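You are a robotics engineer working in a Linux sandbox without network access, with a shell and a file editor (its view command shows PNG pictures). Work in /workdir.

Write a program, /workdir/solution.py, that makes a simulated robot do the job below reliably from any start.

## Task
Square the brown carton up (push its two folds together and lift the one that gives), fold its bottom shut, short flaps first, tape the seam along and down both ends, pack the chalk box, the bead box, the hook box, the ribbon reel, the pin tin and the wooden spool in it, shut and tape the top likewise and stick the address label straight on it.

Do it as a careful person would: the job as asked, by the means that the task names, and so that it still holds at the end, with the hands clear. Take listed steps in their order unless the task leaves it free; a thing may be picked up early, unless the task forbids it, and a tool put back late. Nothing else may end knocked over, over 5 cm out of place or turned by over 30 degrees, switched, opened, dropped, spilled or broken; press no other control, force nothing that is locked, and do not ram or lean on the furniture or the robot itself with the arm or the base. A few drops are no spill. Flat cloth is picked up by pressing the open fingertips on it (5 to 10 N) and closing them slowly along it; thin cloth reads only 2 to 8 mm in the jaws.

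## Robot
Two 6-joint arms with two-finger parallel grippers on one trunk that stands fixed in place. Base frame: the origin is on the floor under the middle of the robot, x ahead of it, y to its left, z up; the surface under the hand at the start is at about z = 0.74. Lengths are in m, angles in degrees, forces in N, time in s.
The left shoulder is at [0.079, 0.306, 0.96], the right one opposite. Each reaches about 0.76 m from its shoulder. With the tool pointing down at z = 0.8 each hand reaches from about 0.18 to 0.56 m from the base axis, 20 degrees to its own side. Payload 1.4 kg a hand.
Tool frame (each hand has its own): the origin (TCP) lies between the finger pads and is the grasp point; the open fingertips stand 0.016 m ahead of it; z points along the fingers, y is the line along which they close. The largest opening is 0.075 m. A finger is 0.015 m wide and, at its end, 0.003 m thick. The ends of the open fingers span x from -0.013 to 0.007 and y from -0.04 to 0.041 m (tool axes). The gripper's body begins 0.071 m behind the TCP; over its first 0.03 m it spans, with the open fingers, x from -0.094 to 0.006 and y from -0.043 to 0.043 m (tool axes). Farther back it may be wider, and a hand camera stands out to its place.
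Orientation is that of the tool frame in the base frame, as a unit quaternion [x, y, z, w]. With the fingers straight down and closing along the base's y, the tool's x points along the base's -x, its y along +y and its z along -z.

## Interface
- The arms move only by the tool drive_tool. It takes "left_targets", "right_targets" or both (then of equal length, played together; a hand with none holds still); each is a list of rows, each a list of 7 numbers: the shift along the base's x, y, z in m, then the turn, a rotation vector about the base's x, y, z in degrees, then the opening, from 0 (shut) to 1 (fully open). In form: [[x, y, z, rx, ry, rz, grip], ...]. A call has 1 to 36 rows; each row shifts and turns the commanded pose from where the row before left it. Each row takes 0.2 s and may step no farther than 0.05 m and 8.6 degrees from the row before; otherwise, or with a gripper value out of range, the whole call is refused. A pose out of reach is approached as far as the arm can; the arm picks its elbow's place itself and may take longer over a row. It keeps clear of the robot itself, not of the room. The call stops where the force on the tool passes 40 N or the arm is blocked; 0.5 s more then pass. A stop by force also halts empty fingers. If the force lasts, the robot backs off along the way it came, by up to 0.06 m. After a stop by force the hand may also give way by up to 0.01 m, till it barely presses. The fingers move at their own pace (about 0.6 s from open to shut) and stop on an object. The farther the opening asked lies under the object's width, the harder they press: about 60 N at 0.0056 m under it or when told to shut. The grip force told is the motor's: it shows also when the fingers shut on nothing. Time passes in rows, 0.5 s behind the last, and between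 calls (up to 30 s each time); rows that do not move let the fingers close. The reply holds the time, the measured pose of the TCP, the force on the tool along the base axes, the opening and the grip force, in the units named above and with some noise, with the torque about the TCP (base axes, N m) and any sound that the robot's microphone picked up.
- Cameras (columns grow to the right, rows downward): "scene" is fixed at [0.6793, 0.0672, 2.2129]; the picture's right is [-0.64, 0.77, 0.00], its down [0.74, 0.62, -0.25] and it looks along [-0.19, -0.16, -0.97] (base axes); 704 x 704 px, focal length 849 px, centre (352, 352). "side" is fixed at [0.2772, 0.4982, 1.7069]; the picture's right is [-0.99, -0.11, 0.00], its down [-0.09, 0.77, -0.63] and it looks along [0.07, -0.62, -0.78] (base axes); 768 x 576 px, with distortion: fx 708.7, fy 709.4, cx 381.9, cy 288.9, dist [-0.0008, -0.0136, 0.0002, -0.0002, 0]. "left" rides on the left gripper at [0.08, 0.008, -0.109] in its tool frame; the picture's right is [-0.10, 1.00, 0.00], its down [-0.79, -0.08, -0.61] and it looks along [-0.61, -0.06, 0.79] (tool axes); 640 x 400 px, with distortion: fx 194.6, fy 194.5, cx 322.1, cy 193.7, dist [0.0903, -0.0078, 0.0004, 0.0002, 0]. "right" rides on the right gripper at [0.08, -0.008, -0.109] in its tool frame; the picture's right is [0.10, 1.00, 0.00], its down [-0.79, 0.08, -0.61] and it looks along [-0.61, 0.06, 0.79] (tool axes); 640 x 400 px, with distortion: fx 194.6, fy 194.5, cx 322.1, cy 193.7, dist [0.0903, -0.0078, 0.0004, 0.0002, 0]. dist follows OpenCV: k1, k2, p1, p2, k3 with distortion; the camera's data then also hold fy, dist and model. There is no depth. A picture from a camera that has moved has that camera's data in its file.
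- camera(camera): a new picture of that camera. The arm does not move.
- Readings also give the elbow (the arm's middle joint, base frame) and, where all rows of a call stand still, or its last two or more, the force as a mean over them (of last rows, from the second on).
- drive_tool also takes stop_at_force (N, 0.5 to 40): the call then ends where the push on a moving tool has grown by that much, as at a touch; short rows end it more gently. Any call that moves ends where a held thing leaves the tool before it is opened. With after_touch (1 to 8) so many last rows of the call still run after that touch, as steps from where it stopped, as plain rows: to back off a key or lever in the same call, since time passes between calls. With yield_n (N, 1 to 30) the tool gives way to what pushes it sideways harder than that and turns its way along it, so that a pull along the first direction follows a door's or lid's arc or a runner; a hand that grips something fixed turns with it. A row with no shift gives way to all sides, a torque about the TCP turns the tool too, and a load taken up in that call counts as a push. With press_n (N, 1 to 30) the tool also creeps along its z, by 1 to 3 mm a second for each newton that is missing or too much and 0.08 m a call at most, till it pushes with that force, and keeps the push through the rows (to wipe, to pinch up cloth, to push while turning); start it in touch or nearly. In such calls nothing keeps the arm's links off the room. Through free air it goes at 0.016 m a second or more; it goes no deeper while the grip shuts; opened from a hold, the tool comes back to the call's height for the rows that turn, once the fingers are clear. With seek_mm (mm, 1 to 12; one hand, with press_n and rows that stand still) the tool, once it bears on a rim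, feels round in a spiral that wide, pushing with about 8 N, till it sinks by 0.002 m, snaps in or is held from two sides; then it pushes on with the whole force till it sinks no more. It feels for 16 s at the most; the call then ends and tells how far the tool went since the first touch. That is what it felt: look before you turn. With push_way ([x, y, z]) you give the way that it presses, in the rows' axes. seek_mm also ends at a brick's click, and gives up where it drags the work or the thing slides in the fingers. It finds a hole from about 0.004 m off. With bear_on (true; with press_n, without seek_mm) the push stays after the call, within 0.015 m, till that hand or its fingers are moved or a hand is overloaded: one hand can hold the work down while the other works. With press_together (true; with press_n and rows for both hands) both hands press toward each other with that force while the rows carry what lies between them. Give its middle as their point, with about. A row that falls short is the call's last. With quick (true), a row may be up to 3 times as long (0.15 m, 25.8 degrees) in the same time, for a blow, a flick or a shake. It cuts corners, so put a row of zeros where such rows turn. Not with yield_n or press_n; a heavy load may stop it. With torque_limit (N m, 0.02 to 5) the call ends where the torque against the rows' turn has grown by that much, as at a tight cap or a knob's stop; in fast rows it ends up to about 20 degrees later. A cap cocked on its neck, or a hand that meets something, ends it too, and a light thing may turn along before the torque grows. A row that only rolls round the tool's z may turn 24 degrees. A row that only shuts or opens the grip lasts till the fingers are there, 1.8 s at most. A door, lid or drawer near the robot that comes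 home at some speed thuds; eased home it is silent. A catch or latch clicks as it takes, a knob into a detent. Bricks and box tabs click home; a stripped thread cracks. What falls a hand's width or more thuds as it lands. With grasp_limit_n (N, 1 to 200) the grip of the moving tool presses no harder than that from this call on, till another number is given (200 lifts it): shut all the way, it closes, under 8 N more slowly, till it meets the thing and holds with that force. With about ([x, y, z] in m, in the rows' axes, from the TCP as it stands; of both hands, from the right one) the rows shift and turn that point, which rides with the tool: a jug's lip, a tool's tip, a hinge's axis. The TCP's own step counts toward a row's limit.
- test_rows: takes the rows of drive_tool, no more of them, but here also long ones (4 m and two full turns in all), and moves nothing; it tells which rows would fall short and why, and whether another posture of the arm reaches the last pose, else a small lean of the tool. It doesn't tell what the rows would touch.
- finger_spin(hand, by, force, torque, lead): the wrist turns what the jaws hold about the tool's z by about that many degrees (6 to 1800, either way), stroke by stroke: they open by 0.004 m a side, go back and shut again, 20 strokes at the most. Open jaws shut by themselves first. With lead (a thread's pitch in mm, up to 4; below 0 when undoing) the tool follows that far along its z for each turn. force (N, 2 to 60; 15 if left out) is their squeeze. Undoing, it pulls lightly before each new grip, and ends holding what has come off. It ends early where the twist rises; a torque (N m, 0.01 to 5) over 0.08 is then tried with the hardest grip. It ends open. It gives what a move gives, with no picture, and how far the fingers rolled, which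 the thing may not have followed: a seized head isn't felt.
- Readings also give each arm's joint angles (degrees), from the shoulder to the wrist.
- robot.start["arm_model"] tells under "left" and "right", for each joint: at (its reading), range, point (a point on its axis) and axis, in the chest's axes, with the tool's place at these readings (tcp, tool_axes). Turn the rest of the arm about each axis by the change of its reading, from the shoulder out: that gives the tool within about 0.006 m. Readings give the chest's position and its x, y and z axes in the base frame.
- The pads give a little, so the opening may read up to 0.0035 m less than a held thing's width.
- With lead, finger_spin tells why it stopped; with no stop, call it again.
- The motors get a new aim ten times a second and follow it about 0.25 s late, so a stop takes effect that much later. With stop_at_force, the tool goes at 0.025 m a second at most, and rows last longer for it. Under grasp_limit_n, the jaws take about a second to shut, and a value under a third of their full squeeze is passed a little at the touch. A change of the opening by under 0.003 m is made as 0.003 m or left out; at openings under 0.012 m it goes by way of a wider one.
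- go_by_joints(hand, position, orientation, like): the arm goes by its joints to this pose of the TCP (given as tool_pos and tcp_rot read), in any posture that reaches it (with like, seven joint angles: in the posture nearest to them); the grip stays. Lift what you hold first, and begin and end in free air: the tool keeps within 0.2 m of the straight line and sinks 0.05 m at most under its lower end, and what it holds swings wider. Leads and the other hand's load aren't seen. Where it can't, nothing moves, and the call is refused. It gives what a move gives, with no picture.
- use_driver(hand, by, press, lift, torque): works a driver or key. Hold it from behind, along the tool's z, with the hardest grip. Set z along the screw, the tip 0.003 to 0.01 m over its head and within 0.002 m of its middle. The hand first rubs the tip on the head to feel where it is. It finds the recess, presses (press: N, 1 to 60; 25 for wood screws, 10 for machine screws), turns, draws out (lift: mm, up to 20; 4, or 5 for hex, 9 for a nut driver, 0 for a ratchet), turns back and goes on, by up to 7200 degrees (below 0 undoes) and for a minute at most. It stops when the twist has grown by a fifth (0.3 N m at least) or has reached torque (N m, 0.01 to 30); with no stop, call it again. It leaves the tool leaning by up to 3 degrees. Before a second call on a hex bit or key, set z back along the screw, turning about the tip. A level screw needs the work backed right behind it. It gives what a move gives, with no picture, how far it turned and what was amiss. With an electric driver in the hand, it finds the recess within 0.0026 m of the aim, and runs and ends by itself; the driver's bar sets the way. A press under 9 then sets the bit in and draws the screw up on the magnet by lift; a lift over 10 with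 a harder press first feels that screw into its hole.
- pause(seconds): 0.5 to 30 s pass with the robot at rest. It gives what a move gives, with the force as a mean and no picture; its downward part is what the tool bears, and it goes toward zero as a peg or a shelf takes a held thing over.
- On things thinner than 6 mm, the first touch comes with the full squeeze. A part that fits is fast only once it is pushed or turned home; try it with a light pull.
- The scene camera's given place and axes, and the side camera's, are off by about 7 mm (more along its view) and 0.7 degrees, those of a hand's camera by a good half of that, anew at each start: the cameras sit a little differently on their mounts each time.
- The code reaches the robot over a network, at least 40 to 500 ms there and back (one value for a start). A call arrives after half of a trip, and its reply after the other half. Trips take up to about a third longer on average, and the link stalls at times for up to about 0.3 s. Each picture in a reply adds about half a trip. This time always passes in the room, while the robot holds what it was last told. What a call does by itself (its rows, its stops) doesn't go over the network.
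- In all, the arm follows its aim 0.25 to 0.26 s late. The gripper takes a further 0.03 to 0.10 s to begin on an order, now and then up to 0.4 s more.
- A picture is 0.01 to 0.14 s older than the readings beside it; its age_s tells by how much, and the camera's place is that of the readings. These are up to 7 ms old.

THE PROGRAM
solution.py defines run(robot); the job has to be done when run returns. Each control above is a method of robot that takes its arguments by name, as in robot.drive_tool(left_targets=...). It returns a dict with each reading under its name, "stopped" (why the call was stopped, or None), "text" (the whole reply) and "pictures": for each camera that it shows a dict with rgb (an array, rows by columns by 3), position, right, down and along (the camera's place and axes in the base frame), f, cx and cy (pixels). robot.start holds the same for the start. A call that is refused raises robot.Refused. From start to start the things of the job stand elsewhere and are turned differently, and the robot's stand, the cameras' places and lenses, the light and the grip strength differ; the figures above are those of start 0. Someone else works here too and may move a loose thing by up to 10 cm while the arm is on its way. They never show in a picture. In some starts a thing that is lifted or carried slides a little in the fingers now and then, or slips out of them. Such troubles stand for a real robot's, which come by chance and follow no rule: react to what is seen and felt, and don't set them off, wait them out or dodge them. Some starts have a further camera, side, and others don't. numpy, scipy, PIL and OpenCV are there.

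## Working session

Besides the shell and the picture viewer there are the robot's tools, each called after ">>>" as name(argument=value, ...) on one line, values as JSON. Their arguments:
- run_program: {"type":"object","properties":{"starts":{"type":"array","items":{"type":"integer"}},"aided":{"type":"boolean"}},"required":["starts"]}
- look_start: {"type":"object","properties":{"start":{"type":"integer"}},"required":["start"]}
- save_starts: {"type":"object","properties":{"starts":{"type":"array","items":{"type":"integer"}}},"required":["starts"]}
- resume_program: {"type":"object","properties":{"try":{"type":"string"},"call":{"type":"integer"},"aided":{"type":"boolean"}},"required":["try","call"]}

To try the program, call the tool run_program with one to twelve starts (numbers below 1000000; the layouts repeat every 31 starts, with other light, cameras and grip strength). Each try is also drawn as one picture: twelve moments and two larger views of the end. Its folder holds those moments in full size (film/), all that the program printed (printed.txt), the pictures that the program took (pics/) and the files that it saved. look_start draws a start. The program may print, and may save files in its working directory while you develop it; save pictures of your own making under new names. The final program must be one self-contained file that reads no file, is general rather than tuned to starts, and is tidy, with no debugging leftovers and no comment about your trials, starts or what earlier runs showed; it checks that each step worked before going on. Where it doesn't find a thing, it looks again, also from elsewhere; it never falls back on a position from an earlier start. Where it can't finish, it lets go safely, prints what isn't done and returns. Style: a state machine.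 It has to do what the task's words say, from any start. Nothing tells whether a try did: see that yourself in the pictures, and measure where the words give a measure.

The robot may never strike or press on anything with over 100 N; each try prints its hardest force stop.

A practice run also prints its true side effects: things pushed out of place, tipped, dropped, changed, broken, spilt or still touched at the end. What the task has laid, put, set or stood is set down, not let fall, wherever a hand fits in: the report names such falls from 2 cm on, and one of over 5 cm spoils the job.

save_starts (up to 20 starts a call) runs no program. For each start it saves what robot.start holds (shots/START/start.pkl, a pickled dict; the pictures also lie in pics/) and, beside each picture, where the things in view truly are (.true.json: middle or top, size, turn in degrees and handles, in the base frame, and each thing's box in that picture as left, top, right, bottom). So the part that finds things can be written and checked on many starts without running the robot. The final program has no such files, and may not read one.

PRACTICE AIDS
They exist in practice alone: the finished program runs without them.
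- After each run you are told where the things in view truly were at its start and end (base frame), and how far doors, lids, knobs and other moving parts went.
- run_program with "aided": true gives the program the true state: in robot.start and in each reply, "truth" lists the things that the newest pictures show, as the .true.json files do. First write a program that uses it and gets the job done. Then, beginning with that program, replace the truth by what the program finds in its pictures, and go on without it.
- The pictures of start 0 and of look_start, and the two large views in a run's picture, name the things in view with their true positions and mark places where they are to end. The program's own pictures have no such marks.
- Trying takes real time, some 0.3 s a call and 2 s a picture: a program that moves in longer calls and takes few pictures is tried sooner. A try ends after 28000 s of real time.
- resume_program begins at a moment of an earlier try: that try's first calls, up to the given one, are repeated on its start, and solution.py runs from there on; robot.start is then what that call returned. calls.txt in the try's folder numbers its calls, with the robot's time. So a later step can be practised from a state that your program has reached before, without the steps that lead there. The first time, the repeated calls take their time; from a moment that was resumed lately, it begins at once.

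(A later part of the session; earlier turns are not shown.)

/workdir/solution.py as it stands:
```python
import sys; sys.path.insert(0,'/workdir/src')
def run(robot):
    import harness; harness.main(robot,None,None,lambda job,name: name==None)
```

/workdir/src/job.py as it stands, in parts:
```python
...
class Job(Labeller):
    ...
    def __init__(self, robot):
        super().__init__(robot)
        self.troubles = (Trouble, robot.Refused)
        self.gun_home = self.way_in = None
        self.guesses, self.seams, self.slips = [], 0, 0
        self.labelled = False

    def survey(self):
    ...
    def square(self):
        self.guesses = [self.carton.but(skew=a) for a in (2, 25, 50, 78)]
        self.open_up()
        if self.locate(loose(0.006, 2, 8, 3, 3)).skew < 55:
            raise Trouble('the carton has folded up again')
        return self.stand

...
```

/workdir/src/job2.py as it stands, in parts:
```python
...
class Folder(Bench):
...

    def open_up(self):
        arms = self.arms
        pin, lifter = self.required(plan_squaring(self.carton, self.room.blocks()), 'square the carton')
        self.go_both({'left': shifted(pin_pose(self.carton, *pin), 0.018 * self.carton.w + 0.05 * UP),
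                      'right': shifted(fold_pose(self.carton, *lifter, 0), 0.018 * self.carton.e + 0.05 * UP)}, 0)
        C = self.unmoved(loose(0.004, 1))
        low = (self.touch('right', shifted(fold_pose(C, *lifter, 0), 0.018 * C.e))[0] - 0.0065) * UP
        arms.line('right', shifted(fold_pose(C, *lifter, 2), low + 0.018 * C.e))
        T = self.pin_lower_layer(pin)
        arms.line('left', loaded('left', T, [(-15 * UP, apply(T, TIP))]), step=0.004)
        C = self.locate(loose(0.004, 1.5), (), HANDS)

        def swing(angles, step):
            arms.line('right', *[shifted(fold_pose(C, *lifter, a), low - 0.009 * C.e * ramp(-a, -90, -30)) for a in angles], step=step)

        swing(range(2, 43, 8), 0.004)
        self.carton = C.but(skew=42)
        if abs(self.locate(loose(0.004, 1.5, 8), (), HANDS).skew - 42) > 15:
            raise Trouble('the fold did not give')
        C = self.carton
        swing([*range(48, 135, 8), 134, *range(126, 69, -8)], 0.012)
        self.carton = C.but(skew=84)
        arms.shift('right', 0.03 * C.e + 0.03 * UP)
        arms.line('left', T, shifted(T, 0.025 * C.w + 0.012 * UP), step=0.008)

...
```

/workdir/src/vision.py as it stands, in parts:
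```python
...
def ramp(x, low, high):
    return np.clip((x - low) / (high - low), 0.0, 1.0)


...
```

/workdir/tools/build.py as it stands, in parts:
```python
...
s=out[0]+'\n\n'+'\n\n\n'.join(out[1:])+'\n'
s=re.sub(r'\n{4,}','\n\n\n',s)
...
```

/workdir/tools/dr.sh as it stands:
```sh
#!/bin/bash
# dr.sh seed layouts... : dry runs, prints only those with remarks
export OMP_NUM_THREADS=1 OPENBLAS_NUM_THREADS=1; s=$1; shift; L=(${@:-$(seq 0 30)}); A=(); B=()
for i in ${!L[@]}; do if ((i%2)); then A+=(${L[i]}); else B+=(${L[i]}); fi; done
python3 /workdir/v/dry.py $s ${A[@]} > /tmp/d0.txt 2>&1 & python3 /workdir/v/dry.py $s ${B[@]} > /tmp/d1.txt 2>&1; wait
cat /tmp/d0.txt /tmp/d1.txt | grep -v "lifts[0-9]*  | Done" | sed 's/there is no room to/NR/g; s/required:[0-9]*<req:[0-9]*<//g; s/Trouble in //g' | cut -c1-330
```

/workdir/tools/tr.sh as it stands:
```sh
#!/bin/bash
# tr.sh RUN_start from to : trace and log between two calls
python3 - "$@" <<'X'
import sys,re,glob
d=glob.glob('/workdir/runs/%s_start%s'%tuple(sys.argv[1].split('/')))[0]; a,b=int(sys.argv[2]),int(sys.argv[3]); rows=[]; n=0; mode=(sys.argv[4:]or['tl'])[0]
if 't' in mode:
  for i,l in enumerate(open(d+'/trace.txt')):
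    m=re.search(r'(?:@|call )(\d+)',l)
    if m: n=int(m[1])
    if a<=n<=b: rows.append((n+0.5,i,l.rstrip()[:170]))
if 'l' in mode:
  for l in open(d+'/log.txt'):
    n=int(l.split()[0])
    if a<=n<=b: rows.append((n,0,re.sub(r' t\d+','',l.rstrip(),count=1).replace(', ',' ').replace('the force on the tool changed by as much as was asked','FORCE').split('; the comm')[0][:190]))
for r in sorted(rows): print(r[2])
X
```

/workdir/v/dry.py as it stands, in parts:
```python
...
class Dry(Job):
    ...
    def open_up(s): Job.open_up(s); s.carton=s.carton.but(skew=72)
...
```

View /workdir/v/a.png

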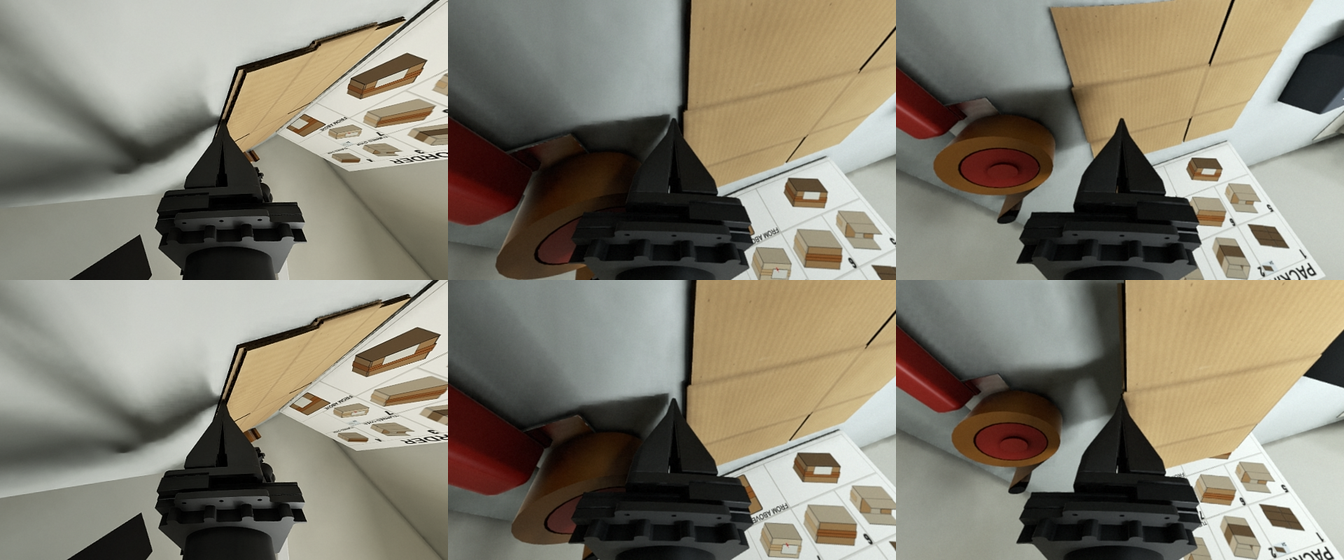

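```bash
cd /workdir && cat > v/e1.py <<'X'
import sys; sys.path.insert(0,'tools'); from ed import *
sub('job2',"    def open_up(self):\n","    def open_up(self, push):\n        \"\"\"Pins the lower layer, pushes the far fold toward the other one and lifts it through its arc.\"\"\"\n",1)
sub('job2',"low - 0.009 * C.e * ramp(-a, -90, -30)","low - push * C.e * ramp(-a, -90, -30)",1)
sub('job',"self.open_up()","self.open_up(next(self.pushes))",1)
sub('job',"        self.labelled = False\n","        self.pushes = itertools.cycle((0.01, 0.013, 0.016))\n        self.labelled = False\n",1)
X
python3 v/e1.py; python3 --version; tools/tr.sh 111/120 415 452 tl | grep -v "see@.*None" | cut -c1-190 | head -40; grep -n "bend [NF]" runs/111_start103/trace.txt | cut -c1-100; grep -n "fT-[0-9][0-9]" runs/111_start103/trace.txt | head -5 | cut -c1-150
```

```text
Python 3.13.15
415 bend:227<fold_long:144 L15 [0.3841 -0.2012 0.9473] F[-2.6 3.5 9.9] w0.0027
  peek@416 [-1  2 -2] y-58.0 t87 sk88 bB82 fB44 lB93 rB91
417 bend:229<fold_long:144 L10 [0.4031 -0.1898 0.9804] F[-0.7 0.0 -0.2] w0.0027
418 let_go:105<bend:231 L1 [0.4032 -0.1897 0.9799] F[0.0 -0.9 0.1] w0.0275
419 let_go:106<bend:231 L3 [0.3796 -0.1525 0.9768] F[0.6 -1.9 -1.5] w0.0275
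420 locate:188<fold_long:145 L9 [0.3385 -0.0894 1.0194] F[-0.1 -0.7 -0.3] w0.0275
  fit@423 slr (0.437 -0.283 -57) sk87 L94 R91 N44 F45 sup0.89 n643 | [-2 -1  0] y-57.0 t90 sk87 bB44 fB44 lB92 rB91
== take_gun call 423 t809 cpu53
424 go:56<approach:126 R27 [0.3183 -0.6994 0.8274] F[0.7 1.6 0.9] w0.0558
  see@425 tape gun right 0.54 [ 3 -4] 0
426 park:49<approach:130 L25 [0.3136 0.4241 1.0828] F[-0.1 0.4 -1.0] w0.0275
427 park:49<approach:130 R27 [0.3157 -0.2799 1.1945] F[0.3 0.6 -1.0] w0.0558
429 go:56<approach:137 R27 [0.3183 -0.7043 0.8224] F[0.6 1.1 0.9] w0.0558
430 lift_gun:16<take_gun:155 R6 [0.3409 -0.7038 0.7756] F[-0.7 1.3 0.5] w0.0558
431 lift_gun:19<take_gun:155 R1 [0.3419 -0.7053 0.7756] F[-1.6 -0.4 1.8] w0.0218
  peek@432 [-2 -1  0] y-57.0 t90
Trouble in take_gun: right hand out of reach, approached as far as the arm can: row 3 (row 3: joint 6 at its end (1 is at the shoulder); short by 0.007 m and 1.0 degrees)
433 lift_gun:26<take_gun:155 R7 [0.3432 -0.7062 0.7906] F[0.6 -1.3 -5.0] w0.0218 right hand out of reach approached as far as the arm can: row 3 (row 3: joint 6 at its end (1 is at the shoul
   at call 433 run:168<line:174<shift:186<lift_gun:26<take_gun:155
434 free_hands:256<regroup:278 L4 [0.3125 0.4231 1.0828] F[0.8 0.3 0.8] w0.0275
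435 free_hands:256<regroup:278 R4 [0.3469 -0.7096 0.7979] F[0.3 -2.2 -5.4] w0.0218
436 free_hands:262<regroup:278 R3 [0.3489 -0.7009 0.8195] F[0.3 -2.5 -5.1] w0.0218 right hand out of reach approached as far as the arm can: row 3 (row 3: joint 6 at its end (1 is at the sho
437 go:56<lay_gun:31 R7 [0.3271 -0.6276 0.8355] F[0.2 3.1 -3.9] w0.0218
438 lay_gun:32<rest_gun:176 R7 [0.3268 -0.6278 0.7865] F[0.2 1.0 -2.9] w0.0218
  peek@439 [-2 -1  0] y-57.0 t90 sk87 rB91 gun err(uvw) [4 1 1] y30.0 t3 | est y30 t3
    astray right (np.float64(0.01833400549648093), np.float64(4.159747616694127))
440 lay_gun:36<rest_gun:176 R1 [0.3205 -0.6288 0.7774] F[-1.0 2.7 -2.6] w0.0218
441 let_go:105<lay_gun:41 R1 [0.3259 -0.6266 0.7845] F[0.0 1.3 1.2] w0.0459
442 let_go:106<lay_gun:41 R3 [0.3057 -0.6384 0.8356] F[0.3 -0.8 -0.9] w0.0459
443 park:49<free_hands:266 R24 [0.3261 -0.2846 1.2094] F[0.8 -0.1 2.2] w0.0459
444 locate:188<regroup:282 L25 [0.3367 -0.0895 1.0219] F[0.3 0.8 0.4] w0.0275
445 locate:188<regroup:282 R6 [0.2604 -0.3641 1.0548] F[1.1 0.4 0.3] w0.0459
  fit@448 slr (0.437 -0.283 -57) sk87 L93 R92 N44 F45 sup0.91 n647 | [-2 -1  0] y-57.0 t90 sk87 bB44 fB44 lB92 rB91
== take_gun call 449 t873 cpu55
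450 go:56<approach:126 R24 [0.359 -0.5938 0.8646] F[-2.1 2.6 -0.4] w0.0558
  see@451 tape gun right 0.70 [ 5 -3] 1
Trouble in take_gun: the tape gun is not where it was seen
   at call 451 approach:135<lift_gun:15<take_gun:155
452 free_hands:256<regroup:278 L4 [0.3361 -0.0897 1.022] F[-0.9 0.7 -0.1] w0.0275
85:    bend N ('left', 10, 0.098, 1)
90:    bend F ('left', 10, 0.098, -1)
276:    bend N ('left', 20, 0.098, 1)
281:    bend F ('left', 20, 0.098, -1)
279:  peek@686 [-58 -51 -11] y-50.0 t77 sk87 bB90 bT68 fB90 fT-20 lB90 lT87 
```

```bash
cd /workdir && python3 tools/build.py /workdir/solution.py && wc solution.py && python3 -c "
import importlib.util,time
t=time.time();s=importlib.util.spec_from_file_location('s','solution.py');m=importlib.util.module_from_spec(s);s.loader.exec_module(m);print('import',time.time()-t)"; grep -n "open(\|pickle\|TRACE\|PEEK\|print(" solution.py; head -30 solution.py; tools/dr.sh 7 18 25 26 0
```

```text
/workdir/solution.py 3374 lines; longest 161
  3374  21575 166883 solution.py
import 0.3613872528076172
1681:    def footprint(slot):
1687:        return max(height(footprint(slot), gap), height(fingers, gap + 0.007))
1693:        P, middle, up = footprint((x, y, 0)), vec(x, y, TABLE + 0.01), level((x, y, 0), 0.002)
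3298:        print('Done.' if abs(askew) < 5 else 'Not done: the label is %.0f degrees askew.' % abs(askew))
3348:                print('While letting go:', trouble)
3351:        print('Not done:', ', '.join(step for step, done in steps if not done) + '.')
3368:                print('Trouble in %s: %s' % (state.__name__, trouble))
"""Squares up a flat carton, shuts and tapes its bottom, packs it, shuts and tapes its top and labels it.

The file runs from the general to the particular: arm and carton geometry, vision, planning, motion, the single
skills and, at the end, the state machine that strings them together. Lengths are in metres, angles in degrees,
forces in newtons, and poses are 4 x 4 matrices in the base frame.
"""

import collections
import copy
import functools
import itertools
import math

import cv2
import numpy as np
from scipy.spatial.transform import Rotation as Rot


# ---------------------------------------------------------------- poses and the arms' joints

TABLE = 0.74
UP = np.array([0.0, 0.0, 1.0])
HANDS = ('left', 'right')
SIDE = {'left': 1.0, 'right': -1.0}
Q_LOW = np.array([-148.0, -88.0, 21.0, -88.0, -88.0, -118.0])
Q_HIGH = np.array([148.0, 118.0, 175.0, 88.0, 88.0, 118.0])
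UPPER, FORE, WRIST, HAND, CRANK, STRETCH = 0.264, (0.245, 0.06), 0.074, 0.1663, 0.044, 0.5157
TOOL_IN_WRIST = np.array([[0.0, 0.0, 1.0], [0.0, 1.0, 0.0], [-1.0, 0.0, 0.0]])


25 t41 cpu1 lifts0  | state = state()
  File "/workdir/src/job.py", line 74, in square
    self.open_up(next(self.pushes))
    ~~~~~~~~~~~~^^^^^^^^^^^^^^^^^^^
TypeError: Dry.open_up() takes 1 positional argument but 2 were given
0 t29 cpu0 lifts1  | state = state()
  File "/workdir/src/job.py", line 74, in square
    self.open_up(next(self.pushes))
    ~~~~~~~~~~~~^^^^^^^^^^^^^^^^^^^
TypeError: Dry.open_up() takes 1 positional argument but 2 were given
18 t45 cpu2 lifts0  | state = state()
  File "/workdir/src/job.py", line 74, in square
    self.open_up(next(self.pushes))
    ~~~~~~~~~~~~^^^^^^^^^^^^^^^^^^^
TypeError: Dry.open_up() takes 1 positional argument but 2 were given
26 t46 cpu3 lifts0  | state = state()
  File "/workdir/src/job.py", line 74, in square
    self.open_up(next(self.pushes))
    ~~~~~~~~~~~~^^^^^^^^^^^^^^^^^^^
TypeError: Dry.open_up() takes 1 positional argument but 2 were given
```

```bash
cd /workdir && grep -n "open_up" v/dry.py | cut -c1-250; sed -i -E 's/def open_up\((s|self)\)/def open_up(\1,push)/; s/open_up\(\)/open_up(push)/' v/dry.py; tools/dr.sh 7 18 25 26 0; cat /tmp/d0.txt /tmp/d1.txt | cut -c1-100
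```

```text
41:    def open_up(s): Job.open_up(s); s.carton=s.carton.but(skew=72)
25 t41 cpu1 lifts0  | ~~~~~~~~~~~~^^^^^^^^^^^^^^^^^^^
  File "/workdir/v/dry.py", line 41, in open_up
    def open_up(s,push): Job.open_up(s); s.carton=s.carton.but(skew=72)
                         ~~~~~~~~~~~^^^
TypeError: Folder.open_up() missing 1 required positional argument: 'push'
0 t29 cpu0 lifts1  | ~~~~~~~~~~~~^^^^^^^^^^^^^^^^^^^
  File "/workdir/v/dry.py", line 41, in open_up
    def open_up(s,push): Job.open_up(s); s.carton=s.carton.but(skew=72)
                         ~~~~~~~~~~~^^^
TypeError: Folder.open_up() missing 1 required positional argument: 'push'
18 t45 cpu2 lifts0  | ~~~~~~~~~~~~^^^^^^^^^^^^^^^^^^^
  File "/workdir/v/dry.py", line 41, in open_up
    def open_up(s,push): Job.open_up(s); s.carton=s.carton.but(skew=72)
                         ~~~~~~~~~~~^^^
TypeError: Folder.open_up() missing 1 required positional argument: 'push'
26 t46 cpu3 lifts0  | ~~~~~~~~~~~~^^^^^^^^^^^^^^^^^^^
  File "/workdir/v/dry.py", line 41, in open_up
    def open_up(s,push): Job.open_up(s); s.carton=s.carton.but(skew=72)
                         ~~~~~~~~~~~^^^
TypeError: Folder.open_up() missing 1 required positional argument: 'push'
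25 t41 cpu1 lifts0  | ~~~~~~~~~~~~^^^^^^^^^^^^^^^^^^^
  File "/workdir/v/dry.py", line 41, in open_up
    def open_up(s,push): Job.open_up(s); s.carton=s.carton.but(skew=72)
                         ~~~~~~~~~~~^^^
TypeError: Folder.open_up() missing 1 required positional argument: 'push'
0 t29 cpu0 lifts1  | ~~~~~~~~~~~~^^^^^^^^^^^^^^^^^^^
  File "/workdir/v/dry.py", line 41, in open_up
    def open_up(s,push): Job.open_up(s); s.carton=s.carton.but(skew=72)
                         ~~~~~~~~~~~^^^
TypeError: Folder.open_up() missing 1 required positional argument: 'push'
18 t45 cpu2 lifts0  | ~~~~~~~~~~~~^^^^^^^^^^^^^^^^^^^
  File "/workdir/v/dry.py", line 41, in open_up
    def open_up(s,push): Job.open_up(s); s.carton=s.carton.but(skew=72)
                         ~~~~~~~~~~~^^^
TypeError: Folder.open_up() missing 1 required positional argument: 'push'
26 t46 cpu3 lifts0  | ~~~~~~~~~~~~^^^^^^^^^^^^^^^^^^^
  File "/workdir/v/dry.py", line 41, in open_up
    def open_up(s,push): Job.open_up(s); s.carton=s.carton.but(skew=72)
                         ~~~~~~~~~~~^^^
TypeError: Folder.open_up() missing 1 required positional argument: 'push'
```

>>> run_program(starts=[111,118,119,124,125,126,128,130,131,135,136])

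```text
start 111: the program ran to its end; ended at 1432 s after 878 calls; force stops 0; side effects: none; picture: runs/112_start111/film.png
truly, at the start (base frame, m): brown carton middle [0.494, -0.138, 0.742], turned -66.0 degrees; chalk box middle [0.315, -0.002, 0.752], turned 98.0 degrees; brown carton inside top [0.453, -0.156, 0.818], turned -66.0 degrees; bead box middle [0.539, 0.172, 0.757], turned 30.0 degrees; hook box middle [0.449, 0.107, 0.75], turned -69.0 degrees; ribbon reel middle [0.291, 0.207, 0.754], turned -39.0 degrees; pin tin middle [0.368, 0.244, 0.753], turned 91.0 degrees; wooden spool middle [0.443, 0.22, 0.76], turned -151.0 degrees; address label middle [0.641, 0.184, 0.815], turned -79.0 degrees; cone holder middle [0.323, 0.511, 0.757], turned -90.0 degrees; cone holder middle [0.323, 0.451, 0.757], turned -90.0 degrees; felt pad middle [0.323, 0.587, 0.744], turned -90.0 degrees; thread guide bar middle [0.411, 0.551, 0.746], turned -90.0 degrees; cone holder middle [0.322, 0.391, 0.757], turned -90.0 degrees; felt pad middle [0.324, 0.67, 0.744], turned -90.0 degrees; spool rod middle [0.415, 0.336, 0.794], turned -90.0 degrees
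truly, at the end (base frame, m): brown carton middle [0.591, -0.166, 0.792], turned -47.0 degrees; chalk box middle [0.601, -0.236, 0.759], turned -50.0 degrees; brown carton inside top [0.535, -0.218, 0.748], turned -47.0 degrees; bead box middle [0.564, -0.188, 0.76], turned 132.0 degrees; hook box middle [0.517, -0.144, 0.757], turned -40.0 degrees; ribbon reel middle [0.485, -0.196, 0.761], turned 156.0 degrees; pin tin middle [0.552, -0.269, 0.76], turned 75.0 degrees; wooden spool middle [0.521, -0.234, 0.764], turned 0.0 degrees; address label middle [0.51, -0.241, 0.845], turned -138.0 degrees; spool rod middle [0.415, 0.336, 0.794], turned -90.0 degrees; cone holder middle [0.322, 0.391, 0.757], turned -90.0 degrees; cone holder middle [0.323, 0.451, 0.757], turned -90.0 degrees; spool rod middle [0.457, 0.335, 0.794], turned -90.0 degrees; cone holder middle [0.322, 0.331, 0.757], turned -90.0 degrees; spool rod middle [0.499, 0.335, 0.794], turned -90.0 degrees; spool rod middle [0.541, 0.335, 0.794], turned -90.0 degrees
truly, parts that move: brown carton left bottom flap turns from 90 (shut) to 0 (open) degrees: 0 at the start, -0.5 to 162.5 on the way, 89.7 at the end; brown carton left wall turns from 90 (shut) to 0 (open) degrees: 2 at the start, 2 to 90.2 on the way, 88.6 at the end; brown carton front bottom flap turns from 90 (shut) to 0 (open) degrees: 0 at the start, -2.9 to 90.3 on the way, 90 at the end; brown carton left top flap turns from 90 (shut) to 0 (open) degrees: 0 at the start, -0.5 to 146.6 on the way, 89.9 at the end; brown carton front top flap turns from 90 (shut) to 0 (open) degrees: 0 at the start, -1.5 to 90.2 on the way, 90.1 at the end; brown carton back bottom flap turns from 90 (shut) to 0 (open) degrees: 0 at the start, -1.5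 to 90.3 on the way, 90 at the end; brown carton back wall turns from 90 (shut) to 0 (open) degrees: 178 at the start, 89.8 to 178 on the way, 91.4 at the end; brown carton back top flap turns from 90 (shut) to 0 (open) degrees: 0 at the start, 0 to 90.3 on the way, 90.2 at the end
Done.

start 118: the program ran to its end; ended at 1439 s after 874 calls; force stops 0; side effects: none; picture: runs/112_start118/film.png
truly, at the start (base frame, m): brown carton middle [0.489, -0.055, 0.742], turned -66.0 degrees; chalk box middle [0.451, 0.167, 0.752], turned -71.0 degrees; brown carton inside top [0.448, -0.073, 0.818], turned -66.0 degrees; bead box middle [0.582, 0.135, 0.757], turned 122.0 degrees; hook box middle [0.48, 0.274, 0.75], turned 143.0 degrees; ribbon reel middle [0.356, 0.239, 0.754], turned 36.0 degrees; pin tin middle [0.681, 0.046, 0.753], turned -151.0 degrees; wooden spool middle [0.404, 0.338, 0.76], turned -3.0 degrees; address label middle [0.632, 0.291, 0.815], turned -55.0 degrees; cone holder middle [0.309, 0.577, 0.757], turned -83.0 degrees; cone holder middle [0.316, 0.518, 0.757], turned -83.0 degrees; cone holder middle [0.323, 0.458, 0.757], turned -83.0 degrees; felt pad middle [0.3, 0.653, 0.744], turned -83.0 degrees; thread guide bar middle [0.392, 0.627, 0.746], turned -83.0 degrees; spool rod middle [0.422, 0.414, 0.794], turned -83.0 degrees; cone holder middle [0.33, 0.399, 0.757], turned -83.0 degrees
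truly, at the end (base frame, m): brown carton middle [0.597, -0.095, 0.792], turned -46.0 degrees; chalk box middle [0.611, -0.166, 0.759], turned 125.0 degrees; brown carton inside top [0.542, -0.148, 0.748], turned -46.0 degrees; bead box middle [0.57, -0.117, 0.76], turned -49.0 degrees; hook box middle [0.523, -0.077, 0.757], turned 138.0 degrees; ribbon reel middle [0.492, -0.126, 0.761], turned -160.0 degrees; pin tin middle [0.561, -0.199, 0.76], turned 171.0 degrees; wooden spool middle [0.527, -0.167, 0.764], turned 146.0 degrees; address label middle [0.524, -0.177, 0.845], turned -137.0 degrees; spool rod middle [0.422, 0.414, 0.794], turned -83.0 degrees; cone holder middle [0.33, 0.399, 0.757], turned -83.0 degrees; spool rod middle [0.464, 0.419, 0.794], turned -83.0 degrees; cone holder middle [0.323, 0.458, 0.757], turned -83.0 degrees; cone holder middle [0.316, 0.518, 0.757], turned -83.0 degrees; spool rod middle [0.505, 0.424, 0.794], turned -83.0 degrees; spool rod middle [0.547, 0.429, 0.794], turned -83.0 degrees
truly, parts that move: brown carton left bottom flap turns from 90 (shut) to 0 (open) degrees: 0 at the start, -1.9 to 163.1 on the way, 89.7 at the end; brown carton left wall turns from 90 (shut) to 0 (open) degrees: 2 at the start, 2 to 90.2 on the way, 88.7 at the end; brown carton front bottom flap turns from 90 (shut) to 0 (open) degrees: 0 at the start, -3.8 to 90.3 on the way, 90 at the end; brown carton left top flap turns from 90 (shut) to 0 (open) degrees: 0 at the start, -1.1 to 146.6 on the way, 90 at the end; brown carton front top flap turns from 90 (shut) to 0 (open) degrees: 0 at the start, -4 to 90.3 on the way, 90.2 at the end; brown carton back bottom flap turns from 90 (shut) to 0 (open) degrees: 0 at the start, -2.2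 to 90.3 on the way, 90 at the end; brown carton back wall turns from 90 (shut) to 0 (open) degrees: 178 at the start, 89.8 to 178 on the way, 91.3 at the end; brown carton back top flap turns from 90 (shut) to 0 (open) degrees: 0 at the start, 0 to 90.3 on the way, 90.3 at the end
Trouble in lay_on_side: stopped in row 8 (right hand): the arm was blocked; the commanded pose is now the measured one
Done.

start 119: the program ran to its end; ended at 1784 s after 1015 calls; force stops 0; side effects: none; picture: runs/112_start119/film.png
truly, at the start (base frame, m): brown carton middle [0.514, -0.123, 0.742], turned -71.0 degrees; chalk box middle [0.561, 0.165, 0.752], turned -84.0 degrees; brown carton inside top [0.472, -0.137, 0.818], turned -71.0 degrees; bead box middle [0.672, 0.031, 0.757], turned 155.0 degrees; hook box middle [0.406, 0.134, 0.75], turned -99.0 degrees; ribbon reel middle [0.476, 0.052, 0.754], turned 141.0 degrees; pin tin middle [0.384, 0.023, 0.753], turned -94.0 degrees; wooden spool middle [0.425, 0.269, 0.76], turned -8.0 degrees; address label middle [0.646, 0.175, 0.815], turned -88.0 degrees; brown carton left bottom flap middle [0.422, -0.117, 0.748], turned to 0.0 degrees (shut 90.0, open 0.0); brown carton front bottom flap middle [0.43, -0.151, 0.742], turned to 0.0 degrees (shut 90.0, open 0.0); cone holder middle [0.398, 0.32, 0.757], turned -92.0 degrees; spool rod middle [0.491, 0.322, 0.794], turned -92.0 degrees; brown carton back bottom flap middle [0.478, -0.293, 0.751], turned to 0.0 degrees (shut 90.0, open 0.0); brown carton left wall middle [0.503, -0.089, 0.748], turned to 2.0 degrees (shut 90.0, open 0.0); spool rod middle [0.533, 0.32, 0.794], turned -92.0 degrees
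truly, at the end (base frame, m): brown carton middle [0.61, -0.084, 0.792], turned -44.0 degrees; chalk box middle [0.627, -0.152, 0.759], turned -49.0 degrees; brown carton inside top [0.557, -0.139, 0.748], turned -44.0 degrees; bead box middle [0.586, -0.105, 0.76], turned 137.0 degrees; hook box middle [0.531, -0.066, 0.757], turned -41.0 degrees; ribbon reel middle [0.504, -0.122, 0.761], turned -98.0 degrees; pin tin middle [0.585, -0.193, 0.76], turned -90.0 degrees; wooden spool middle [0.544, -0.156, 0.764], turned 110.0 degrees; address label middle [0.541, -0.17, 0.845], turned -135.0 degrees; cone holder middle [0.403, 0.44, 0.757], turned -92.0 degrees; cone holder middle [0.4, 0.38, 0.757], turned -92.0 degrees; spool rod middle [0.491, 0.322, 0.794], turned -92.0 degrees; cone holder middle [0.398, 0.32, 0.757], turned -92.0 degrees; spool rod middle [0.533, 0.32, 0.794], turned -92.0 degrees; thread guide bar middle [0.494, 0.537, 0.746], turned -92.0 degrees; spool rod middle [0.575, 0.318, 0.794], turned -92.0 degrees
truly, parts that move: brown carton left bottom flap turns from 90 (shut) to 0 (open) degrees: 0 at the start, -1 to 166.8 on the way, 89.7 at the end; brown carton front bottom flap turns from 90 (shut) to 0 (open) degrees: 0 at the start, -5.5 to 90.3 on the way, 90 at the end; brown carton back bottom flap turns from 90 (shut) to 0 (open) degrees: 0 at the start, -2.9 to 90.3 on the way, 90 at the end; brown carton left wall turns from 90 (shut) to 0 (open) degrees: 2 at the start, 2 to 90.1 on the way, 88.3 at the end; brown carton left top flap turns from 90 (shut) to 0 (open) degrees: 0 at the start, 0 to 146.6 on the way, 89.9 at the end; brown carton front top flap turns from 90 (shut) to 0 (open) degrees: 0 at the start, -1.5 to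 90.3 on the way, 90.2 at the end; brown carton back wall turns from 90 (shut) to 0 (open) degrees: 178 at the start, 89.9 to 178 on the way, 91.7 at the end; brown carton right bottom flap turns from 90 (shut) to 0 (open) degrees: -0 at the start, -1.1 to 166.8 on the way, 89.7 at the end
Trouble in fetch: the fingers missed the chalk box
Trouble in fetch: the chalk box is not where it was seen
Trouble in tape: the tape does not run along the whole seam and down both ends
Trouble in tape: the tape does not run along the whole seam and down both ends
Done.

start 124: the program ran to its end; ended at 1443 s after 821 calls; force stops 0; side effects: none; picture: runs/112_start124/film.png
truly, at the start (base frame, m): brown carton middle [0.423, -0.264, 0.742], turned -107.0 degrees; chalk box middle [0.294, -0.007, 0.752], turned 137.0 degrees; brown carton inside top [0.38, -0.251, 0.818], turned -107.0 degrees; bead box middle [0.376, -0.071, 0.757], turned 95.0 degrees; hook box middle [0.298, 0.081, 0.75], turned -151.0 degrees; ribbon reel middle [0.388, 0.104, 0.754], turned 149.0 degrees; pin tin middle [0.472, 0.024, 0.753], turned 16.0 degrees; wooden spool middle [0.301, -0.103, 0.76], turned 169.0 degrees; address label middle [0.65, -0.001, 0.815], turned -119.0 degrees; cone holder middle [0.348, 0.375, 0.757], turned -97.0 degrees; cone holder middle [0.341, 0.316, 0.757], turned -97.0 degrees; felt pad middle [0.357, 0.451, 0.744], turned -97.0 degrees; cone holder middle [0.334, 0.256, 0.757], turned -97.0 degrees; thread guide bar middle [0.44, 0.405, 0.746], turned -97.0 degrees; felt pad middle [0.367, 0.533, 0.744], turned -97.0 degrees; brown carton left bottom flap middle [0.352, -0.205, 0.748], turned to 0.0 degrees (shut 90.0, open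 0.0)
truly, at the end (base frame, m): brown carton middle [0.535, -0.191, 0.792], turned -52.0 degrees; chalk box middle [0.543, -0.261, 0.759], turned 120.0 degrees; brown carton inside top [0.475, -0.238, 0.748], turned -52.0 degrees; bead box middle [0.506, -0.212, 0.76], turned 123.0 degrees; hook box middle [0.465, -0.166, 0.757], turned 131.0 degrees; ribbon reel middle [0.43, -0.215, 0.761], turned -59.0 degrees; pin tin middle [0.491, -0.295, 0.76], turned -40.0 degrees; wooden spool middle [0.459, -0.256, 0.764], turned -76.0 degrees; address label middle [0.455, -0.262, 0.845], turned -141.0 degrees; cone holder middle [0.348, 0.375, 0.757], turned -97.0 degrees; cone holder middle [0.341, 0.316, 0.757], turned -97.0 degrees; felt pad middle [0.357, 0.451, 0.744], turned -97.0 degrees; thread guide bar middle [0.44, 0.405, 0.746], turned -97.0 degrees; cone holder middle [0.334, 0.256, 0.757], turned -97.0 degrees; brown carton back top flap middle [0.447, -0.265, 0.843], turned to 90.3 degrees (shut 90.0, open 0.0); brown carton left top flap middle [0.431, -0.182, 0.839], turned to 90.0 degrees (shut 90.0, open 0.0)
truly, parts that move: brown carton left bottom flap turns from 90 (shut) to 0 (open) degrees: 0 at the start, 0 to 164.8 on the way, 89.7 at the end; brown carton front bottom flap turns from 90 (shut) to 0 (open) degrees: 0 at the start, -3.1 to 90.3 on the way, 90 at the end; brown carton left wall turns from 90 (shut) to 0 (open) degrees: 2 at the start, 2 to 89.9 on the way, 88.4 at the end; brown carton back bottom flap turns from 90 (shut) to 0 (open) degrees: 0 at the start, -10.8 to 90.3 on the way, 90 at the end; brown carton back wall turns from 90 (shut) to 0 (open) degrees: 178 at the start, 90.1 to 178 on the way, 91.6 at the end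; brown carton left top flap turns from 90 (shut) to 0 (open) degrees: 0 at the start, 0 to 146.6 on the way, 90 at the end; brown carton front top flap turns from 90 (shut) to 0 (open) degrees: 0 at the start, -1.2 to 90.3 on the way, 90.2 at the end; brown carton back top flap turns from 90 (shut) to 0 (open) degrees: 0 at the start, -0.5 to 90.3 on the way, 90.3 at the end
Done.

start 125: the program ran to its end; ended at 1611 s after 992 calls; force stops 0; side effects: none; picture: runs/112_start125/film.png
truly, at the start (base frame, m): brown carton middle [0.524, -0.201, 0.742], turned -98.0 degrees; chalk box middle [0.403, -0.031, 0.752], turned 113.0 degrees; brown carton inside top [0.479, -0.195, 0.818], turned -98.0 degrees; bead box middle [0.48, -0.031, 0.757], turned -128.0 degrees; hook box middle [0.719, -0.178, 0.75], turned 111.0 degrees; ribbon reel middle [0.405, 0.104, 0.754], turned 177.0 degrees; pin tin middle [0.554, 0.05, 0.753], turned -111.0 degrees; wooden spool middle [0.687, 0.133, 0.76], turned 1.0 degrees; address label middle [0.739, 0.013, 0.815], turned -92.0 degrees; cone holder middle [0.447, 0.199, 0.757], turned -92.0 degrees; cone holder middle [0.449, 0.259, 0.757], turned -92.0 degrees; spool rod middle [0.54, 0.201, 0.794], turned -92.0 degrees; brown carton back bottom flap middle [0.414, -0.337, 0.751], turned to 0.0 degrees (shut 90.0, open 0.0); brown carton front bottom flap middle [0.436, -0.189, 0.742], turned to 0.0 degrees (shut 90.0, open 0.0); brown carton left bottom flap middle [0.445, -0.154, 0.748], turned to 0.0 degrees (shut 90.0, open 0.0); spool rod middle [0.582, 0.199, 0.794], turned -92.0 degrees
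truly, at the end (base frame, m): brown carton middle [0.573, -0.169, 0.792], turned -52.0 degrees; chalk box middle [0.579, -0.243, 0.759], turned 131.0 degrees; brown carton inside top [0.512, -0.216, 0.748], turned -52.0 degrees; bead box middle [0.552, -0.193, 0.76], turned -59.0 degrees; hook box middle [0.503, -0.239, 0.755], turned -49.0 degrees; ribbon reel middle [0.465, -0.185, 0.761], turned -22.0 degrees; pin tin middle [0.506, -0.249, 0.779], turned -152.0 degrees; wooden spool middle [0.509, -0.201, 0.778], turned -72.0 degrees; address label middle [0.486, -0.236, 0.845], turned -142.0 degrees; cone holder middle [0.454, 0.379, 0.757], turned -92.0 degrees; cone holder middle [0.452, 0.319, 0.757], turned -92.0 degrees; cone holder middle [0.449, 0.259, 0.757], turned -92.0 degrees; brown carton back top flap middle [0.484, -0.243, 0.843], turned to 90.3 degrees (shut 90.0, open 0.0); thread guide bar middle [0.543, 0.416, 0.746], turned -92.0 degrees; brown carton left top flap middle [0.469, -0.159, 0.839], turned to 90.0 degrees (shut 90.0, open 0.0); cone holder middle [0.447, 0.199, 0.757], turned -92.0 degrees
truly, parts that move: brown carton back bottom flap turns from 90 (shut) to 0 (open) degrees: 0 at the start, -6.3 to 90.3 on the way, 90 at the end; brown carton front bottom flap turns from 90 (shut) to 0 (open) degrees: 0 at the start, -1.9 to 90.3 on the way, 90 at the end; brown carton left bottom flap turns from 90 (shut) to 0 (open) degrees: 0 at the start, 0 to 164 on the way, 89.7 at the end; brown carton left wall turns from 90 (shut) to 0 (open) degrees: 2 at the start, 2 to 90.6 on the way, 88.5 at the end; brown carton left top flap turns from 90 (shut) to 0 (open) degrees: 0 at the start, -0.2 to 146.6 on the way, 90 at the end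; brown carton front top flap turns from 90 (shut) to 0 (open) degrees: 0 at the start, -5 to 90.3 on the way, 90.2 at the end; brown carton back wall turns from 90 (shut) to 0 (open) degrees: 178 at the start, 89.4 to 178 on the way, 91.5 at the end; brown carton right bottom flap turns from 90 (shut) to 0 (open) degrees: -0 at the start, -0.4 to 162 on the way, 89.7 at the end
Trouble in stow: the hand does not get into the carton
Trouble in fetch: stopped in row 3 (left hand): the held thing left the tool; the commanded pose is now the measured one
Trouble in tape: stopped in row 30 (right hand): the held thing left the tool; the commanded pose is now the measured one
Done.

start 126: the program ran to its end; ended at 1532 s after 869 calls; force stops 0; side effects: none; picture: runs/112_start126/film.png
truly, at the start (base frame, m): brown carton middle [0.518, -0.082, 0.742], turned -93.0 degrees; chalk box middle [0.381, 0.085, 0.752], turned -139.0 degrees; brown carton inside top [0.473, -0.079, 0.818], turned -93.0 degrees; bead box middle [0.364, 0.241, 0.757], turned 169.0 degrees; hook box middle [0.539, 0.098, 0.75], turned 96.0 degrees; ribbon reel middle [0.349, 0.164, 0.754], turned -79.0 degrees; pin tin middle [0.465, 0.114, 0.753], turned 136.0 degrees; wooden spool middle [0.334, -0.084, 0.76], turned -111.0 degrees; address label middle [0.641, 0.16, 0.815], turned -82.0 degrees; spool rod middle [0.439, 0.307, 0.794], turned -85.0 degrees; cone holder middle [0.347, 0.294, 0.757], turned -85.0 degrees; spool rod middle [0.481, 0.311, 0.794], turned -85.0 degrees; cone holder middle [0.342, 0.354, 0.757], turned -85.0 degrees; brown carton front bottom flap middle [0.429, -0.077, 0.742], turned to 0.0 degrees (shut 90.0, open 0.0); brown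 carton left bottom flap middle [0.435, -0.042, 0.748], turned to 0.0 degrees (shut 90.0, open 0.0); spool rod middle [0.523, 0.315, 0.794], turned -85.0 degrees
truly, at the end (base frame, m): brown carton middle [0.551, -0.145, 0.792], turned -47.0 degrees; chalk box middle [0.561, -0.213, 0.759], turned -55.0 degrees; brown carton inside top [0.494, -0.197, 0.748], turned -47.0 degrees; bead box middle [0.52, -0.163, 0.76], turned -51.0 degrees; hook box middle [0.478, -0.119, 0.757], turned 146.0 degrees; ribbon reel middle [0.444, -0.169, 0.761], turned -83.0 degrees; pin tin middle [0.507, -0.244, 0.76], turned -91.0 degrees; wooden spool middle [0.476, -0.213, 0.764], turned -34.0 degrees; address label middle [0.475, -0.22, 0.845], turned -137.0 degrees; cone holder middle [0.337, 0.414, 0.757], turned -85.0 degrees; cone holder middle [0.331, 0.473, 0.757], turned -85.0 degrees; cone holder middle [0.342, 0.354, 0.757], turned -85.0 degrees; spool rod middle [0.439, 0.307, 0.794], turned -85.0 degrees; cone holder middle [0.347, 0.294, 0.757], turned -85.0 degrees; spool rod middle [0.481, 0.311, 0.794], turned -85.0 degrees; thread guide bar middle [0.415, 0.521, 0.746], turned -85.0 degrees
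truly, parts that move: brown carton front bottom flap turns from 90 (shut) to 0 (open) degrees: 0 at the start, -4.5 to 90.3 on the way, 90 at the end; brown carton left bottom flap turns from 90 (shut) to 0 (open) degrees: 0 at the start, -0.6 to 163 on the way, 89.7 at the end; brown carton left wall turns from 90 (shut) to 0 (open) degrees: 2 at the start, 2 to 89.3 on the way, 87.9 at the end; brown carton back bottom flap turns from 90 (shut) to 0 (open) degrees: 0 at the start, -1.7 to 90.3 on the way, 90 at the end; brown carton back wall turns from 90 (shut) to 0 (open) degrees: 178 at the start, 90.1 to 178 on the way, 92.1 at the end; brown carton left top flap turns from 90 (shut) to 0 (open) degrees: 0 at the start, 0 to 146.5 on the way, 90 at the end; brown carton front top flap turns from 90 (shut) to 0 (open) degrees: 0 at the start, -0.2 to 90.3 on the way, 90.2 at the end; brown carton right bottom flap turns from 90 (shut) to 0 (open) degrees: -0 at the start, -0.7 to 164 on the way, 89.7 at the end
Done.

start 128: the program ran to its end; ended at 1580 s after 898 calls; force stops 0; side effects: none; picture: runs/112_start128/film.png
truly, at the start (base frame, m): brown carton middle [0.462, -0.152, 0.742], turned -56.0 degrees; chalk box middle [0.463, 0.058, 0.752], turned 127.0 degrees; brown carton inside top [0.426, -0.177, 0.818], turned -56.0 degrees; bead box middle [0.315, -0.027, 0.757], turned 112.0 degrees; hook box middle [0.557, 0.014, 0.75], turned -39.0 degrees; ribbon reel middle [0.345, 0.083, 0.754], turned -54.0 degrees; pin tin middle [0.42, 0.159, 0.753], turned 84.0 degrees; wooden spool middle [0.48, 0.148, 0.76], turned 174.0 degrees; address label middle [0.665, 0.027, 0.815], turned -64.0 degrees; cone holder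 middle [0.354, 0.41, 0.757], turned -91.0 degrees; cone holder middle [0.353, 0.35, 0.757], turned -91.0 degrees; felt pad middle [0.356, 0.486, 0.744], turned -91.0 degrees; brown carton left bottom flap middle [0.372, -0.17, 0.748], turned to 0.0 degrees (shut 90.0, open 0.0); brown carton front bottom flap middle [0.389, -0.202, 0.742], turned to 0.0 degrees (shut 90.0, open 0.0); cone holder middle [0.351, 0.29, 0.757], turned -91.0 degrees; felt pad middle [0.358, 0.569, 0.744], turned -91.0 degrees
truly, at the end (base frame, m): brown carton middle [0.555, -0.172, 0.792], turned -52.0 degrees; chalk box middle [0.563, -0.245, 0.759], turned -55.0 degrees; brown carton inside top [0.495, -0.219, 0.748], turned -52.0 degrees; bead box middle [0.531, -0.191, 0.76], turned -54.0 degrees; hook box middle [0.488, -0.147, 0.757], turned 136.0 degrees; ribbon reel middle [0.451, -0.194, 0.761], turned 126.0 degrees; pin tin middle [0.511, -0.273, 0.76], turned 116.0 degrees; wooden spool middle [0.481, -0.236, 0.764], turned -90.0 degrees; address label middle [0.472, -0.237, 0.845], turned -144.0 degrees; cone holder middle [0.354, 0.41, 0.757], turned -91.0 degrees; cone holder middle [0.353, 0.35, 0.757], turned -91.0 degrees; felt pad middle [0.356, 0.486, 0.744], turned -91.0 degrees; cone holder middle [0.351, 0.29, 0.757], turned -91.0 degrees; thread guide bar middle [0.443, 0.448, 0.746], turned -91.0 degrees; spool rod middle [0.443, 0.233, 0.794], turned -91.0 degrees; felt pad middle [0.358, 0.569, 0.744], turned -91.0 degrees
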